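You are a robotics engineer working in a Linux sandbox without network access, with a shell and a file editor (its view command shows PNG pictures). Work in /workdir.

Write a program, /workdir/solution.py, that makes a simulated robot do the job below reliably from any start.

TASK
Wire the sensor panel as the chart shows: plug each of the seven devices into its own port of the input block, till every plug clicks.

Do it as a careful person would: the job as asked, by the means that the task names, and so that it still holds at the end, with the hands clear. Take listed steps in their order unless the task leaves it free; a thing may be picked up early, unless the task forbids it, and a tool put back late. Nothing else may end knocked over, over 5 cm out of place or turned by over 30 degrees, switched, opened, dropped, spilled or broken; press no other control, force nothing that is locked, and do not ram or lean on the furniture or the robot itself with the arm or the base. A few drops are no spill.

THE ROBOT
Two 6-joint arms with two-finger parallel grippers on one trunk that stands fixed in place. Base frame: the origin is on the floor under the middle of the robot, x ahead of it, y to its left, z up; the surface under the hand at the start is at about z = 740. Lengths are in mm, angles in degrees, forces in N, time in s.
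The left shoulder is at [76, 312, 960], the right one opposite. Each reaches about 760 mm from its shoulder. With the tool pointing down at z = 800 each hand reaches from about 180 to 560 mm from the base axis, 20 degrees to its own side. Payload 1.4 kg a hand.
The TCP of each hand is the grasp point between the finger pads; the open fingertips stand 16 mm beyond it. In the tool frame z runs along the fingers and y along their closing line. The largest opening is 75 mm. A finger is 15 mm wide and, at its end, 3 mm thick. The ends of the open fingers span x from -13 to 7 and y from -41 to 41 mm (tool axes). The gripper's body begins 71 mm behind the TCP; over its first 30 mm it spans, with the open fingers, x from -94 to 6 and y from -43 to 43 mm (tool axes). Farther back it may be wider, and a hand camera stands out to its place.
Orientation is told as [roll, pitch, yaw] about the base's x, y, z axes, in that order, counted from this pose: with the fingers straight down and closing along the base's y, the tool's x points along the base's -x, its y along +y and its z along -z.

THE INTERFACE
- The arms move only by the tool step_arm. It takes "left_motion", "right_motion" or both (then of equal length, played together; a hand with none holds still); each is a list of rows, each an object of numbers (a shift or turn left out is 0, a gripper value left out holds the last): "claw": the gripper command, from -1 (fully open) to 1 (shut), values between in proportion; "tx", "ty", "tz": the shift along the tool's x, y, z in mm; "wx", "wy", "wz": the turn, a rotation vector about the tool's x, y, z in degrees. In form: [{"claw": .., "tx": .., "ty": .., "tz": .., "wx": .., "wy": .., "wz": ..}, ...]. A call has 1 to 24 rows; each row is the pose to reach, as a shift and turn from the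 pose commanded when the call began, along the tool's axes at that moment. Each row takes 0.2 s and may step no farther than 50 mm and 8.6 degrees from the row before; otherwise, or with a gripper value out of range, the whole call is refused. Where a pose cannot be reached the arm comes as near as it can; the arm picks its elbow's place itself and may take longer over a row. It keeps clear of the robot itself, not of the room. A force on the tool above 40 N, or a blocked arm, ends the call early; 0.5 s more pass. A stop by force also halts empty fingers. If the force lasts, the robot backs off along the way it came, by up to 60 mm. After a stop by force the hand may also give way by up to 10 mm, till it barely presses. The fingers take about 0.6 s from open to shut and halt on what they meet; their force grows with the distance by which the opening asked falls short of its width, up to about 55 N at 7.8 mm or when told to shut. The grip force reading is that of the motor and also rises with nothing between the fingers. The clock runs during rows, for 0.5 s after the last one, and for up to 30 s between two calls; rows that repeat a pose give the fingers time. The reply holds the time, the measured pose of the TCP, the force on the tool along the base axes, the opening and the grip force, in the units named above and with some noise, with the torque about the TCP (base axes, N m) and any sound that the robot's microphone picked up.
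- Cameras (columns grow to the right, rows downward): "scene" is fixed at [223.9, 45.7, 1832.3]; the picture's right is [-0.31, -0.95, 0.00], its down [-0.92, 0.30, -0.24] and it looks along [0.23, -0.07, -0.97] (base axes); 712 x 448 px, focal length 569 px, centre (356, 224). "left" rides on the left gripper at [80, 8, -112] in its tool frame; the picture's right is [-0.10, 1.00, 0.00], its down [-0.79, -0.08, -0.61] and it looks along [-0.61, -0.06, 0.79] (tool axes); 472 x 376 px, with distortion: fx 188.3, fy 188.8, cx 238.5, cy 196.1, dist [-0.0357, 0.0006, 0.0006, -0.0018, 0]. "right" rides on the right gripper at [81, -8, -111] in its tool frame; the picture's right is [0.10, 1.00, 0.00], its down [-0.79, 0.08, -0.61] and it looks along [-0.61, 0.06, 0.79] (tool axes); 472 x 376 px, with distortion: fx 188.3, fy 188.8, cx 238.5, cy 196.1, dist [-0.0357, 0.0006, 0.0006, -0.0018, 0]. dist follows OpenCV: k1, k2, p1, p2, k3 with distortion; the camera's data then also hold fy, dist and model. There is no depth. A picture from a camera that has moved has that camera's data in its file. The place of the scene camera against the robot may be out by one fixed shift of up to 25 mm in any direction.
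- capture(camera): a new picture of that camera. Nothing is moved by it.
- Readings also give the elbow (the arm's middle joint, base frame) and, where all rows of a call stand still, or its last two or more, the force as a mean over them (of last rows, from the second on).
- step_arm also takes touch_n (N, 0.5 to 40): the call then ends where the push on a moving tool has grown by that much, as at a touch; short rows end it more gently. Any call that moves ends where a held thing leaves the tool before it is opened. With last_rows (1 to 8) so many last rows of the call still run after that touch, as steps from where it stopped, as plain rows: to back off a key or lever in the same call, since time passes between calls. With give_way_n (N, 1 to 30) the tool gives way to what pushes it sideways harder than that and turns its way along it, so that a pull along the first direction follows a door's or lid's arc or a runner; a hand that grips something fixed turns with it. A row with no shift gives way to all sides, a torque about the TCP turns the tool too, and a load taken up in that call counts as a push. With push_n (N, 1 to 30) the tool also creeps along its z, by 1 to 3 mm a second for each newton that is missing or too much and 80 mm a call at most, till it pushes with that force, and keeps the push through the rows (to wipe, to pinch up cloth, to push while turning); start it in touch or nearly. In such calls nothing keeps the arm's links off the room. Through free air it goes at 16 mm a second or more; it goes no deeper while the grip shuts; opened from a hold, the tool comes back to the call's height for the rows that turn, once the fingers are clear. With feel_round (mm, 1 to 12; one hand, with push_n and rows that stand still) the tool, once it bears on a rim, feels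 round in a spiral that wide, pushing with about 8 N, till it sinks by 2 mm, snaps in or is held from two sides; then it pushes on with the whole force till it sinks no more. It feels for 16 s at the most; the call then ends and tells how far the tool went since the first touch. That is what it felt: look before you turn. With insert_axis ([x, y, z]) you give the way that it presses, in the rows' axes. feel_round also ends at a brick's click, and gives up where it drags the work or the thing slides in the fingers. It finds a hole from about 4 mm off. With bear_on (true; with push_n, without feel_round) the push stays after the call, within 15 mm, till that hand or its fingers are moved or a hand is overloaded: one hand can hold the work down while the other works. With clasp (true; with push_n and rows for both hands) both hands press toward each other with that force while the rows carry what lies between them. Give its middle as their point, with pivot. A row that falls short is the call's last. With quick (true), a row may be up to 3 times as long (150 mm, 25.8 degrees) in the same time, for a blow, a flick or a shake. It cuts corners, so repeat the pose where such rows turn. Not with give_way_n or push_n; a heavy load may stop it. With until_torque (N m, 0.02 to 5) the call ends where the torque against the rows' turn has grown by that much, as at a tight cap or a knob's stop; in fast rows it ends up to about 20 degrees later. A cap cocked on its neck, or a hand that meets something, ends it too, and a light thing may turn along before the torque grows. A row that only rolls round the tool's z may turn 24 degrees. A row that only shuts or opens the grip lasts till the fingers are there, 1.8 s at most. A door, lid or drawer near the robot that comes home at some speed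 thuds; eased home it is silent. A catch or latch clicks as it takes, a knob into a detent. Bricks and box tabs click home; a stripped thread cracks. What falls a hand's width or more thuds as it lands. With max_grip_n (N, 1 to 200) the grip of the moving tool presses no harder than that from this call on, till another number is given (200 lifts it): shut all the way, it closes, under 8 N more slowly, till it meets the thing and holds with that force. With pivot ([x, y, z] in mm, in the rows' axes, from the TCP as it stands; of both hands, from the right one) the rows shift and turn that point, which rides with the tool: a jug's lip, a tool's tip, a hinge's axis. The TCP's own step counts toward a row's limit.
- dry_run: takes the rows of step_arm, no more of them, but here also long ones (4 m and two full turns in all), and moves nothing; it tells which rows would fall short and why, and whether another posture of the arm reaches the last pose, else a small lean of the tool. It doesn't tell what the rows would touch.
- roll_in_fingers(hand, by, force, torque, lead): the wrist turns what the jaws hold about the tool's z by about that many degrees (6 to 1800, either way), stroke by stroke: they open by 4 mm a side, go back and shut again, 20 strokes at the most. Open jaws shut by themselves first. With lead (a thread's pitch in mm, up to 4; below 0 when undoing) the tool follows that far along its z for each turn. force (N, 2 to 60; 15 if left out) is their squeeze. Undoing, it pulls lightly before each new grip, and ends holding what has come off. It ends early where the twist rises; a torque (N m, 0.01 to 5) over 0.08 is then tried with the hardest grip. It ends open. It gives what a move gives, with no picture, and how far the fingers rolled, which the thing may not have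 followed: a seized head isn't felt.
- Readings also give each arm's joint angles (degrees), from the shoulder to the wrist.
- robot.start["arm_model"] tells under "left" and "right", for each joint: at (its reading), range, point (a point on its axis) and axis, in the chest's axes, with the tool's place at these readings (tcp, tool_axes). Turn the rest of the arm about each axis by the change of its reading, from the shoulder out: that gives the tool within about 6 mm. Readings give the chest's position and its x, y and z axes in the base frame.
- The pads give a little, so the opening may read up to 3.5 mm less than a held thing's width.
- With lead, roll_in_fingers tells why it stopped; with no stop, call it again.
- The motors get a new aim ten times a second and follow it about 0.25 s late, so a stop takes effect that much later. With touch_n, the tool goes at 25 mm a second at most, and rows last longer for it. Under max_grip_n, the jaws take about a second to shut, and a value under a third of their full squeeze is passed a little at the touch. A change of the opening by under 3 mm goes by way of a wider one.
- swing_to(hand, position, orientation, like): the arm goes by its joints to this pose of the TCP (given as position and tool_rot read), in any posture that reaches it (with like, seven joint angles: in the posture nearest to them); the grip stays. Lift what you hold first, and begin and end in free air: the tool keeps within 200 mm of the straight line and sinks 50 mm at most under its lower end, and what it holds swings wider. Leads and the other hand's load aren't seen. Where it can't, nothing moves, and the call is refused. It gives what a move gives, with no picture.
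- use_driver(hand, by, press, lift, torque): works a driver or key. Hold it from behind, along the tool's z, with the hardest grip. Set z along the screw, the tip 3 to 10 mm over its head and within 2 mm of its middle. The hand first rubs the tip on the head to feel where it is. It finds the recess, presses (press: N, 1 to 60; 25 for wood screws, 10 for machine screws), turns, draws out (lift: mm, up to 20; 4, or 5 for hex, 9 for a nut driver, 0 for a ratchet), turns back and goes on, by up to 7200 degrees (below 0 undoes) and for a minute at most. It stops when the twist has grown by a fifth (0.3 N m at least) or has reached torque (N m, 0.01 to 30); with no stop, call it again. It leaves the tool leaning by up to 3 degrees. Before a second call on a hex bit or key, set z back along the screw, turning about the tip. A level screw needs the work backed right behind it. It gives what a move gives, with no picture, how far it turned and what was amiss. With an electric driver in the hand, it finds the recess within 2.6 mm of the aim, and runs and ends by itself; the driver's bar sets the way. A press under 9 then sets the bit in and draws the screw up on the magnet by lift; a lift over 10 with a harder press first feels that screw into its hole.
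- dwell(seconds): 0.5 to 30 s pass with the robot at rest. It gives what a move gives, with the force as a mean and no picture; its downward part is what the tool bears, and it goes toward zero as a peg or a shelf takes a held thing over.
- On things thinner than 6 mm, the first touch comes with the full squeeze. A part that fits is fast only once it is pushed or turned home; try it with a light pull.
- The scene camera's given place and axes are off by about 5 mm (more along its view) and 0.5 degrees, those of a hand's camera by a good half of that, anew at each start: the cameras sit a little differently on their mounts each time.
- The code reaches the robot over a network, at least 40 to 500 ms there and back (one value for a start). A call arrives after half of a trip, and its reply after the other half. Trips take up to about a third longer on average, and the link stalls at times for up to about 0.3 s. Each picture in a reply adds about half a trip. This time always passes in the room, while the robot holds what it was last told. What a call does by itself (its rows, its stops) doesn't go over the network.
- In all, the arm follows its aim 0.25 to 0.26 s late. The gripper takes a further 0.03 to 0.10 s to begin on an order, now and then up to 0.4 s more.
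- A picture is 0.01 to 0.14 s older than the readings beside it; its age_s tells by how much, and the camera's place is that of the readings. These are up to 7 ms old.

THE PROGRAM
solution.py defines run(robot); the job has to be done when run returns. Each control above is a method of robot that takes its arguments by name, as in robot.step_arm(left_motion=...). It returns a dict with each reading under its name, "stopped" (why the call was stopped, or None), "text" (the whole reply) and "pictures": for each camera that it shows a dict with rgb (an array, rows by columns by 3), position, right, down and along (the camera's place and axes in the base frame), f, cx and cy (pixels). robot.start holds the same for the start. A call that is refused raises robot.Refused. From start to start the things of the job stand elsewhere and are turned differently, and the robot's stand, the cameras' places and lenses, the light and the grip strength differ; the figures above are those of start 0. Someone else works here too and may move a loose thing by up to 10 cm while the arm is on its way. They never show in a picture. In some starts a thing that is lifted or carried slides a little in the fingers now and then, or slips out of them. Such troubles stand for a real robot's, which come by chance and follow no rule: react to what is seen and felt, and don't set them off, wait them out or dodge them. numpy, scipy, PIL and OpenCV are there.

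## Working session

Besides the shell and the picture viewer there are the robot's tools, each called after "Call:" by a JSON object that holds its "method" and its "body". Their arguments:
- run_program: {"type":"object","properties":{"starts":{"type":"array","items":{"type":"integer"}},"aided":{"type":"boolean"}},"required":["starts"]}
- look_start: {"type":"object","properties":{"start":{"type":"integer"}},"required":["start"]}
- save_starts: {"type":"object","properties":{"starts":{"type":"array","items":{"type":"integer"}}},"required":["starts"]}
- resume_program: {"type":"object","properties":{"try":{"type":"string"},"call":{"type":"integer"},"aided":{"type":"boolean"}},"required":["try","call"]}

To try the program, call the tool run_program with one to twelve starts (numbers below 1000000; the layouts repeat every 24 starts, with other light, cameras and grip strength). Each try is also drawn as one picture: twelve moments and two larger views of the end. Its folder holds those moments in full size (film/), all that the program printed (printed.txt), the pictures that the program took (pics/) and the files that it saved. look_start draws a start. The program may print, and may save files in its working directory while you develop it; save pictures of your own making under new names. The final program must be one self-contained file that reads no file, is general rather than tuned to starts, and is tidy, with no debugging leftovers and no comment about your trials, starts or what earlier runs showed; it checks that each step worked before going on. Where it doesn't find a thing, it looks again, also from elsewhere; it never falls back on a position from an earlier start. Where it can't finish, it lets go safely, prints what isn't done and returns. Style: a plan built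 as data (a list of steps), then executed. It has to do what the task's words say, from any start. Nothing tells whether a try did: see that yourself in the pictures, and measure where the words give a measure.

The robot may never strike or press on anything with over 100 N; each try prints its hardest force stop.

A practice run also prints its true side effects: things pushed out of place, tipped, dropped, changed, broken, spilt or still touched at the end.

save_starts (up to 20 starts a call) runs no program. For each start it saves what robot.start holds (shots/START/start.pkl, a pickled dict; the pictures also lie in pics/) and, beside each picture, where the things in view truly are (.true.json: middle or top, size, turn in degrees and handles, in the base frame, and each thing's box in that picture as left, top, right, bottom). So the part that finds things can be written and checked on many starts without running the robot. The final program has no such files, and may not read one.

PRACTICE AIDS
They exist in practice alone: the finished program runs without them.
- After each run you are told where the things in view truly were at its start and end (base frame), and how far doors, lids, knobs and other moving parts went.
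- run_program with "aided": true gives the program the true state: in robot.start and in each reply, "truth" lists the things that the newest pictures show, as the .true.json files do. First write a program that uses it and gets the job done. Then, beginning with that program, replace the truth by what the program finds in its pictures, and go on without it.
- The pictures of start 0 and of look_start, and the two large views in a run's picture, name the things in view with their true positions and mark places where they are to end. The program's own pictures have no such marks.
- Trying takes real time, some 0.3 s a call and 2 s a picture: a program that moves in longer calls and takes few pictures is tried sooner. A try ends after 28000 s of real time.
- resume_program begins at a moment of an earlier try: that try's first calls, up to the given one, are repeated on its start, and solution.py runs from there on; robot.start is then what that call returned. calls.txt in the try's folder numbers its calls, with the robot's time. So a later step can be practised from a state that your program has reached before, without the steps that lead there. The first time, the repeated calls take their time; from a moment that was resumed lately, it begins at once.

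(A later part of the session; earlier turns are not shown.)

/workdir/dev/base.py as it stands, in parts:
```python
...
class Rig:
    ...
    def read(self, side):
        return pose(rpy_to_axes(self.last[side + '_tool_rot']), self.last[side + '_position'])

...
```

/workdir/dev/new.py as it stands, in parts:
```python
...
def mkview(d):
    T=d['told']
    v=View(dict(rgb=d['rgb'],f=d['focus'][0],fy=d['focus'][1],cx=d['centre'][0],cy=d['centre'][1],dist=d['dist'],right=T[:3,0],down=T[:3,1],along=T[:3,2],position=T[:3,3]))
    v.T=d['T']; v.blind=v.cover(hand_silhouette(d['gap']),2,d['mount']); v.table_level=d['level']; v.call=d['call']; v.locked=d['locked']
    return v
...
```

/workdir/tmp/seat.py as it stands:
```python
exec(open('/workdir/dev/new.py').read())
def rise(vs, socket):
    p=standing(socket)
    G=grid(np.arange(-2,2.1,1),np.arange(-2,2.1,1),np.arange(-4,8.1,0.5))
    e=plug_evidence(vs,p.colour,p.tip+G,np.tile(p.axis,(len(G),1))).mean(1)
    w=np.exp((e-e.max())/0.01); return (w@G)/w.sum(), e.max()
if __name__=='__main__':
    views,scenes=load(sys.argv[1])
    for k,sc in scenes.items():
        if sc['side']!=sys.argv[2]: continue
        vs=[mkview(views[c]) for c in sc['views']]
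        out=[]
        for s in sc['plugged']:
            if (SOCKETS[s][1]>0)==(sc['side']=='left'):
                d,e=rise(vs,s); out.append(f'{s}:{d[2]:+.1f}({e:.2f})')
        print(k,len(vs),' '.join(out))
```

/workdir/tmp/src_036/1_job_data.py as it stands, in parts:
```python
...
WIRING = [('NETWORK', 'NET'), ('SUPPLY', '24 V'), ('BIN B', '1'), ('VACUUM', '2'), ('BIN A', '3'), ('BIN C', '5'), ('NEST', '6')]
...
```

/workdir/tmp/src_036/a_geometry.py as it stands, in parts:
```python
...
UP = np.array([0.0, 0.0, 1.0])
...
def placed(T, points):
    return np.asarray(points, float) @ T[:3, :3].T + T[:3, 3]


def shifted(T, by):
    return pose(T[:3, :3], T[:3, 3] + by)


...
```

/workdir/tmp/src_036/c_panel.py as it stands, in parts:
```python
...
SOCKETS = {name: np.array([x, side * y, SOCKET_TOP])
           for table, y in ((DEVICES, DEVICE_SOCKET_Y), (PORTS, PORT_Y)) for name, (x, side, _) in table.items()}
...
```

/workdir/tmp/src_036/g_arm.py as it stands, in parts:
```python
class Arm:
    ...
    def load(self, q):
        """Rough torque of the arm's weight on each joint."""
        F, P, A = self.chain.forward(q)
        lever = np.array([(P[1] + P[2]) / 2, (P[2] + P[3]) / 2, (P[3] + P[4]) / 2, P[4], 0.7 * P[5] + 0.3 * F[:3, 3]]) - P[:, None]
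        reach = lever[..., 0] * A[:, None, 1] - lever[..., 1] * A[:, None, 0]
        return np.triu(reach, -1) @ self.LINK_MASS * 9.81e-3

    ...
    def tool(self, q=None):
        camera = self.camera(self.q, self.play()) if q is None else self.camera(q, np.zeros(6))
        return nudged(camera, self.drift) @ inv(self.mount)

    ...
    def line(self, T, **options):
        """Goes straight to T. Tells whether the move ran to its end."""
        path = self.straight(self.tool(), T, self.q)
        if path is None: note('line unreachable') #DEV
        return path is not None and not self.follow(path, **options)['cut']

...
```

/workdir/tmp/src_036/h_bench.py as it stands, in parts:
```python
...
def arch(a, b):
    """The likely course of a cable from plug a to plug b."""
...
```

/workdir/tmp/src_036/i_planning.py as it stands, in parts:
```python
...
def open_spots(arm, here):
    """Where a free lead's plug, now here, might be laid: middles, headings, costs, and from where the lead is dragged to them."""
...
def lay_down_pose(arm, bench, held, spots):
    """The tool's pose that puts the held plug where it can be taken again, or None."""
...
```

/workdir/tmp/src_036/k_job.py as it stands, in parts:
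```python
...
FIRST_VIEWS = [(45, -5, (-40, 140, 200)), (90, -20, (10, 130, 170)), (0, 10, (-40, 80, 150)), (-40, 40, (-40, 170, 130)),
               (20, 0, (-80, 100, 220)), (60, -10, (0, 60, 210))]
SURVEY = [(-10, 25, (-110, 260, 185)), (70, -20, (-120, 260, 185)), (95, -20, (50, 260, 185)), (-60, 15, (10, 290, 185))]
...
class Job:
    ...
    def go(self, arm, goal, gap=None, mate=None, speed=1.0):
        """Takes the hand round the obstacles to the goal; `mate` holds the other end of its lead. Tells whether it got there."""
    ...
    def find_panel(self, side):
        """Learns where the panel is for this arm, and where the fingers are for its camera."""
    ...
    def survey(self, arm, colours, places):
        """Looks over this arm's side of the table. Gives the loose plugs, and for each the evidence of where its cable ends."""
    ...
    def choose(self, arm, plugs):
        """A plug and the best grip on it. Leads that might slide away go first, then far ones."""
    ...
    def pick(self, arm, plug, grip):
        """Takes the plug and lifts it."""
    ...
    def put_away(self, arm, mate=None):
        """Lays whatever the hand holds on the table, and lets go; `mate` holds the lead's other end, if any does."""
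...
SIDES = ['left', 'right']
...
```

```bash
cd /workdir && nproc && cat > tmp/seat2.py <<'E'
import os
os.environ['OMP_NUM_THREADS']='1'; os.environ['OPENBLAS_NUM_THREADS']='1'
exec(open('/workdir/tmp/seat.py').read().split("if __name__")[0])
cv2.setNumThreads(1)
def job(run):
    views,scenes=load(run); out=[]
    for k,sc in scenes.items():
        mine=[s for s in sc['plugged'] if (SOCKETS[s][1]>0)==(sc['side']=='left')]
        if not mine: continue
        vs=[mkview(views[c]) for c in sc['views']]
        for s in mine:
            d,e=rise(vs,s); out.append((run,k,len(vs),s,d,e))
    return out
if __name__=='__main__':
    import multiprocessing as mp
    runs=[r.split('/')[-1] for r in sorted(glob.glob('/workdir/runs/03[12356]_*'))]
    with mp.Pool(min(8,os.cpu_count())) as p: res=sum(p.map(job,runs,1),[])
    pickle.dump(res,open('/workdir/tmp/seat.pkl','wb'))
E
time python3 tmp/seat2.py; python3 - <<'E'
import pickle,numpy as np,collections
res=pickle.load(open('/workdir/tmp/seat.pkl','rb'))
by=collections.defaultdict(list)
for run,k,n,s,d,e in res: by[s].append((d[2],e))
for s,v in by.items():
    v=np.array(v); print(s.ljust(8),len(v),np.percentile(v[:,0],[1,10,50,90,99,100]).round(1),'score',np.percentile(v[:,1],[1,10,50]).round(2))
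seq=collections.defaultdict(list)
for run,k,n,s,d,e in res: seq[run,s].append((k,d[2],e))
for (run,s),v in seq.items():
    if s not in ('NET','NETWORK','SUPPLY','24 V') and max(x[1] for x in v)>2.8: print(run,s,' '.join(f'{k}:{z:+.1f}({e:.2f})' for k,z,e in v)[:260])
E
```

```text
2
NETWORK  669 [-2.5 -1.4 -0.1  1.6  4.9  6.5] score [0.28 0.39 0.52]
SUPPLY   433 [-3.2 -2.  -0.5  0.8  2.3  3.9] score [0.44 0.54 0.66]
NET      576 [-0.3  0.3  1.2  2.5  3.4  6.9] score [0.19 0.29 0.48]
BIN B    503 [-1.9 -0.8  0.5  1.6  2.7  3.9] score [0.4  0.51 0.6 ]
24 V     348 [-2.2 -1.5 -0.2  0.9  2.2  3.3] score [0.27 0.43 0.61]
VACUUM   284 [-2.1 -1.   0.2  1.2  2.2  2.6] score [0.31 0.57 0.63]
1        419 [-0.6 -0.1  0.6  1.4  3.1  4.2] score [0.04 0.42 0.53]
BIN A    341 [-2.8 -2.  -0.2  3.9  6.3  6.5] score [0.37 0.43 0.52]
3        258 [-0.6 -0.1  0.5  1.2  1.6  1.8] score [0.41 0.5  0.58]
BIN C    152 [-2.4 -1.4 -0.2  0.6  1.3  1.5] score [0.49 0.57 0.64]
2        209 [-0.2  0.4  1.1  1.8  2.3  2.7] score [0.41 0.48 0.55]
NEST     120 [-1.9 -1.1  1.3  5.2  6.1  6.9] score [0.33 0.42 0.5 ]
5        52 [-1.4 -0.9 -0.1  0.7  1.1  1.2] score [0.36 0.47 0.57]
6        53 [-0.5 -0.2  0.3  0.8  1.3  1.4] score [0.42 0.54 0.62]
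031_start24 1 364:+0.7(0.63) 407:+0.3(0.64) 431:+2.5(0.60) 455:+3.1(0.59) 468:+3.0(0.60) 498:+0.2(0.07) 547:-0.2(0.04) 580:-1.5(0.04) 619:-1.6(0.04) 874:-1.1(0.04)
031_start24 BIN A 407:-1.3(0.48) 431:-1.1(0.43) 455:-1.6(0.39) 468:-1.0(0.42) 547:+0.2(0.48) 580:+5.0(0.39) 619:+5.9(0.37) 874:+4.0(0.37)
031_start26 BIN A 422:+4.0(0.50) 484:+0.9(0.51) 523:+2.7(0.49) 547:+3.4(0.48) 650:+2.8(0.47) 680:+3.3(0.46) 707:+3.6(0.43)
031_start30 BIN A 672:+2.9(0.43) 704:+1.8(0.53) 740:+4.2(0.46)
031_start30 NEST 814:+6.0(0.45)
031_start31 NEST 596:+4.7(0.49)
031_start33 NEST 699:+6.0(0.42)
031_start34 1 348:+1.0(0.52) 388:+0.6(0.54) 420:+0.8(0.42) 434:+0.2(0.42) 467:+0.4(0.46) 491:+4.2(0.03) 524:+4.2(0.04) 576:+4.0(0.03) 588:+4.1(0.03)
031_start34 NEST 682:+3.6(0.48)
031_start35 NEST 597:+4.3(0.52) 621:+3.5(0.52)
032_start38 NEST 546:+3.9(0.49) 596:+3.4(0.56)
032_start39 NEST 603:+0.4(0.52) 652:+6.9(0.48)
032_start41 NEST 677:-0.1(0.55) 706:+2.7(0.55) 758:+3.6(0.55)
032_start46 NEST 886:+0.7(0.54) 960:+3.1(0.53)
032_start47 BIN A 539:+6.5(0.47) 580:+0.3(0.48) 616:+0.0(0.45) 814:-0.1(0.44)
032_start47 NEST 688:+4.5(0.42) 714:+2.6(0.37) 779:+3.3(0.35) 823:+4.2(0.38)
033_start48 NEST 813:+2.9(0.45) 869:-0.6(0.50)
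033_start49 NEST 882:+6.1(0.51) 935:+5.6(0.50)
033_start51 NEST 600:+5.7(0.44) 652:+2.5(0.32)
033_start52 NEST 587:+4.8(0.48) 636:+5.2(0.50)
033_start53 NEST 534:+4.6(0.51) 586:-1.1(0.51) 700:+4.0(0.51)
033_start54 NEST 514:+5.1(0.49) 565:+2.0(0.53)
033_start55 NEST 521:+2.9(0.58) 568:-0.4(0.59)
033_start56 BIN A 540:+5.2(0.44) 576:-0.9(0.43) 616:-0.3(0.35) 640:-0.8(0.40) 766:-1.5(0.40)
033_start56 NEST 718:+3.3(0.45) 778:+2.9(0.44)
033_start58 NEST 575:+6.0(0.45) 628:+2.4(0.28)
033_start59 BIN A 483:+3.2(0.50) 519:+2.4(0.55) 556:+4.0(0.51) 681:+4.0(0.50)
035_start60 BIN A 429:+3.6(0.45) 467:+3.9(0.46) 512:+5.0(0.44) 532:+4.7(0.45) 552:+4.8(0.45) 579:+4.2(0.44) 634:+6.3(0.41) 671:+4.8(0.44) 699:+3.6(0.45) 811:+3.9(0.43)
035_start60 NEST 772:+5.9(0.47) 823:+3.9(0.45)
035_start62 BIN A 570:+3.7(0.39) 607:+0.4(0.47) 645:+2.9(0.42) 751:+3.8(0.41)
035_start62 NEST 712:+4.0(0.44) 763:+1.1(0.49)
035_start63 NEST 529:+5.3(0.50) 580:+0.4(0.41)
035_start64 NEST 540:+4.7(0.41) 591:+2.9(0.45)
035_start66 NEST 630:+1.1(0.45) 671:+0.8(0.55) 724:+4.8(0.53)
035_start67 BIN A 427:+3.2(0.43) 461:+1.6(0.52) 497:+1.1(0.47) 608:+2.8(0.47)
035_start67 NEST 571:+5.8(0.49) 620:+1.6(0.41)
035_start69 NEST 718:+4.3(0.48) 772:+5.2(0.53)
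035_start70 BIN B 368:+1.6(0.59) 481:+1.7(0.57) 531:+1.5(0.58) 576:+1.9(0.58) 602:+1.3(0.58) 618:+2.0(0.58) 646:+1.9(0.60) 683:+3.4(0.51) 702:+3.0(0.52) 761:+1.6(0.46) 812:+3.9(0.44) 922:-0.1(0.38)
035_start70 BIN A 576:+4.2(0.51) 602:+3.2(0.51) 618:+3.3(0.51) 646:+2.6(0.51) 683:+3.0(0.44) 702:+2.6(0.45) 761:+2.5(0.46) 812:+4.1(0.44) 922:+4.4(0.42)
035_start70 NEST 884:+4.6(0.35) 934:+3.5(0.40)
036_start76 BIN A 456:+5.8(0.49) 494:+3.7(0.51) 517:+4.8(0.51) 541:+4.8(0.52) 565:+5.1(0.52) 589:+4.6(0.51) 612:+4.3(0.50) 636:+4.8(0.51) 770:+4.1(0.52) 789:+6.2(0.52) 805:+4.6(0.51) 819:+6.3(0.49) 841:+4.5(0.50) 860:+6.3(0.51) 876:+5.0(0.52)
036_start77 BIN A 537:+4.9(0.53) 574:+1.8(0.60) 593:+2.2(0.53) 798:+1.2(0.59) 836:+2.5(0.56) 875:+2.6(0.56)
036_start78 BIN B 267:+2.8(0.55) 407:+2.7(0.54) 446:+2.3(0.55) 480:+2.3(0.53) 517:+1.6(0.37) 707:+2.6(0.54)
036_start78 BIN A 446:+5.3(0.46) 480:+2.9(0.49) 517:+3.7(0.47) 707:+3.8(0.48)
036_start81 NEST 629:+3.1(0.47) 684:+4.3(0.51)
036_start82 BIN A 477:+2.8(0.48) 500:+3.1(0.48) 531:-2.6(0.47) 565:-1.5(0.33) 729:-1.7(0.43)
036_start90 NEST 993:+5.4(0.41) 1040:-1.0(0.43)
real	2m33.922s
user	4m47.978s
sys	0m6.311s
```

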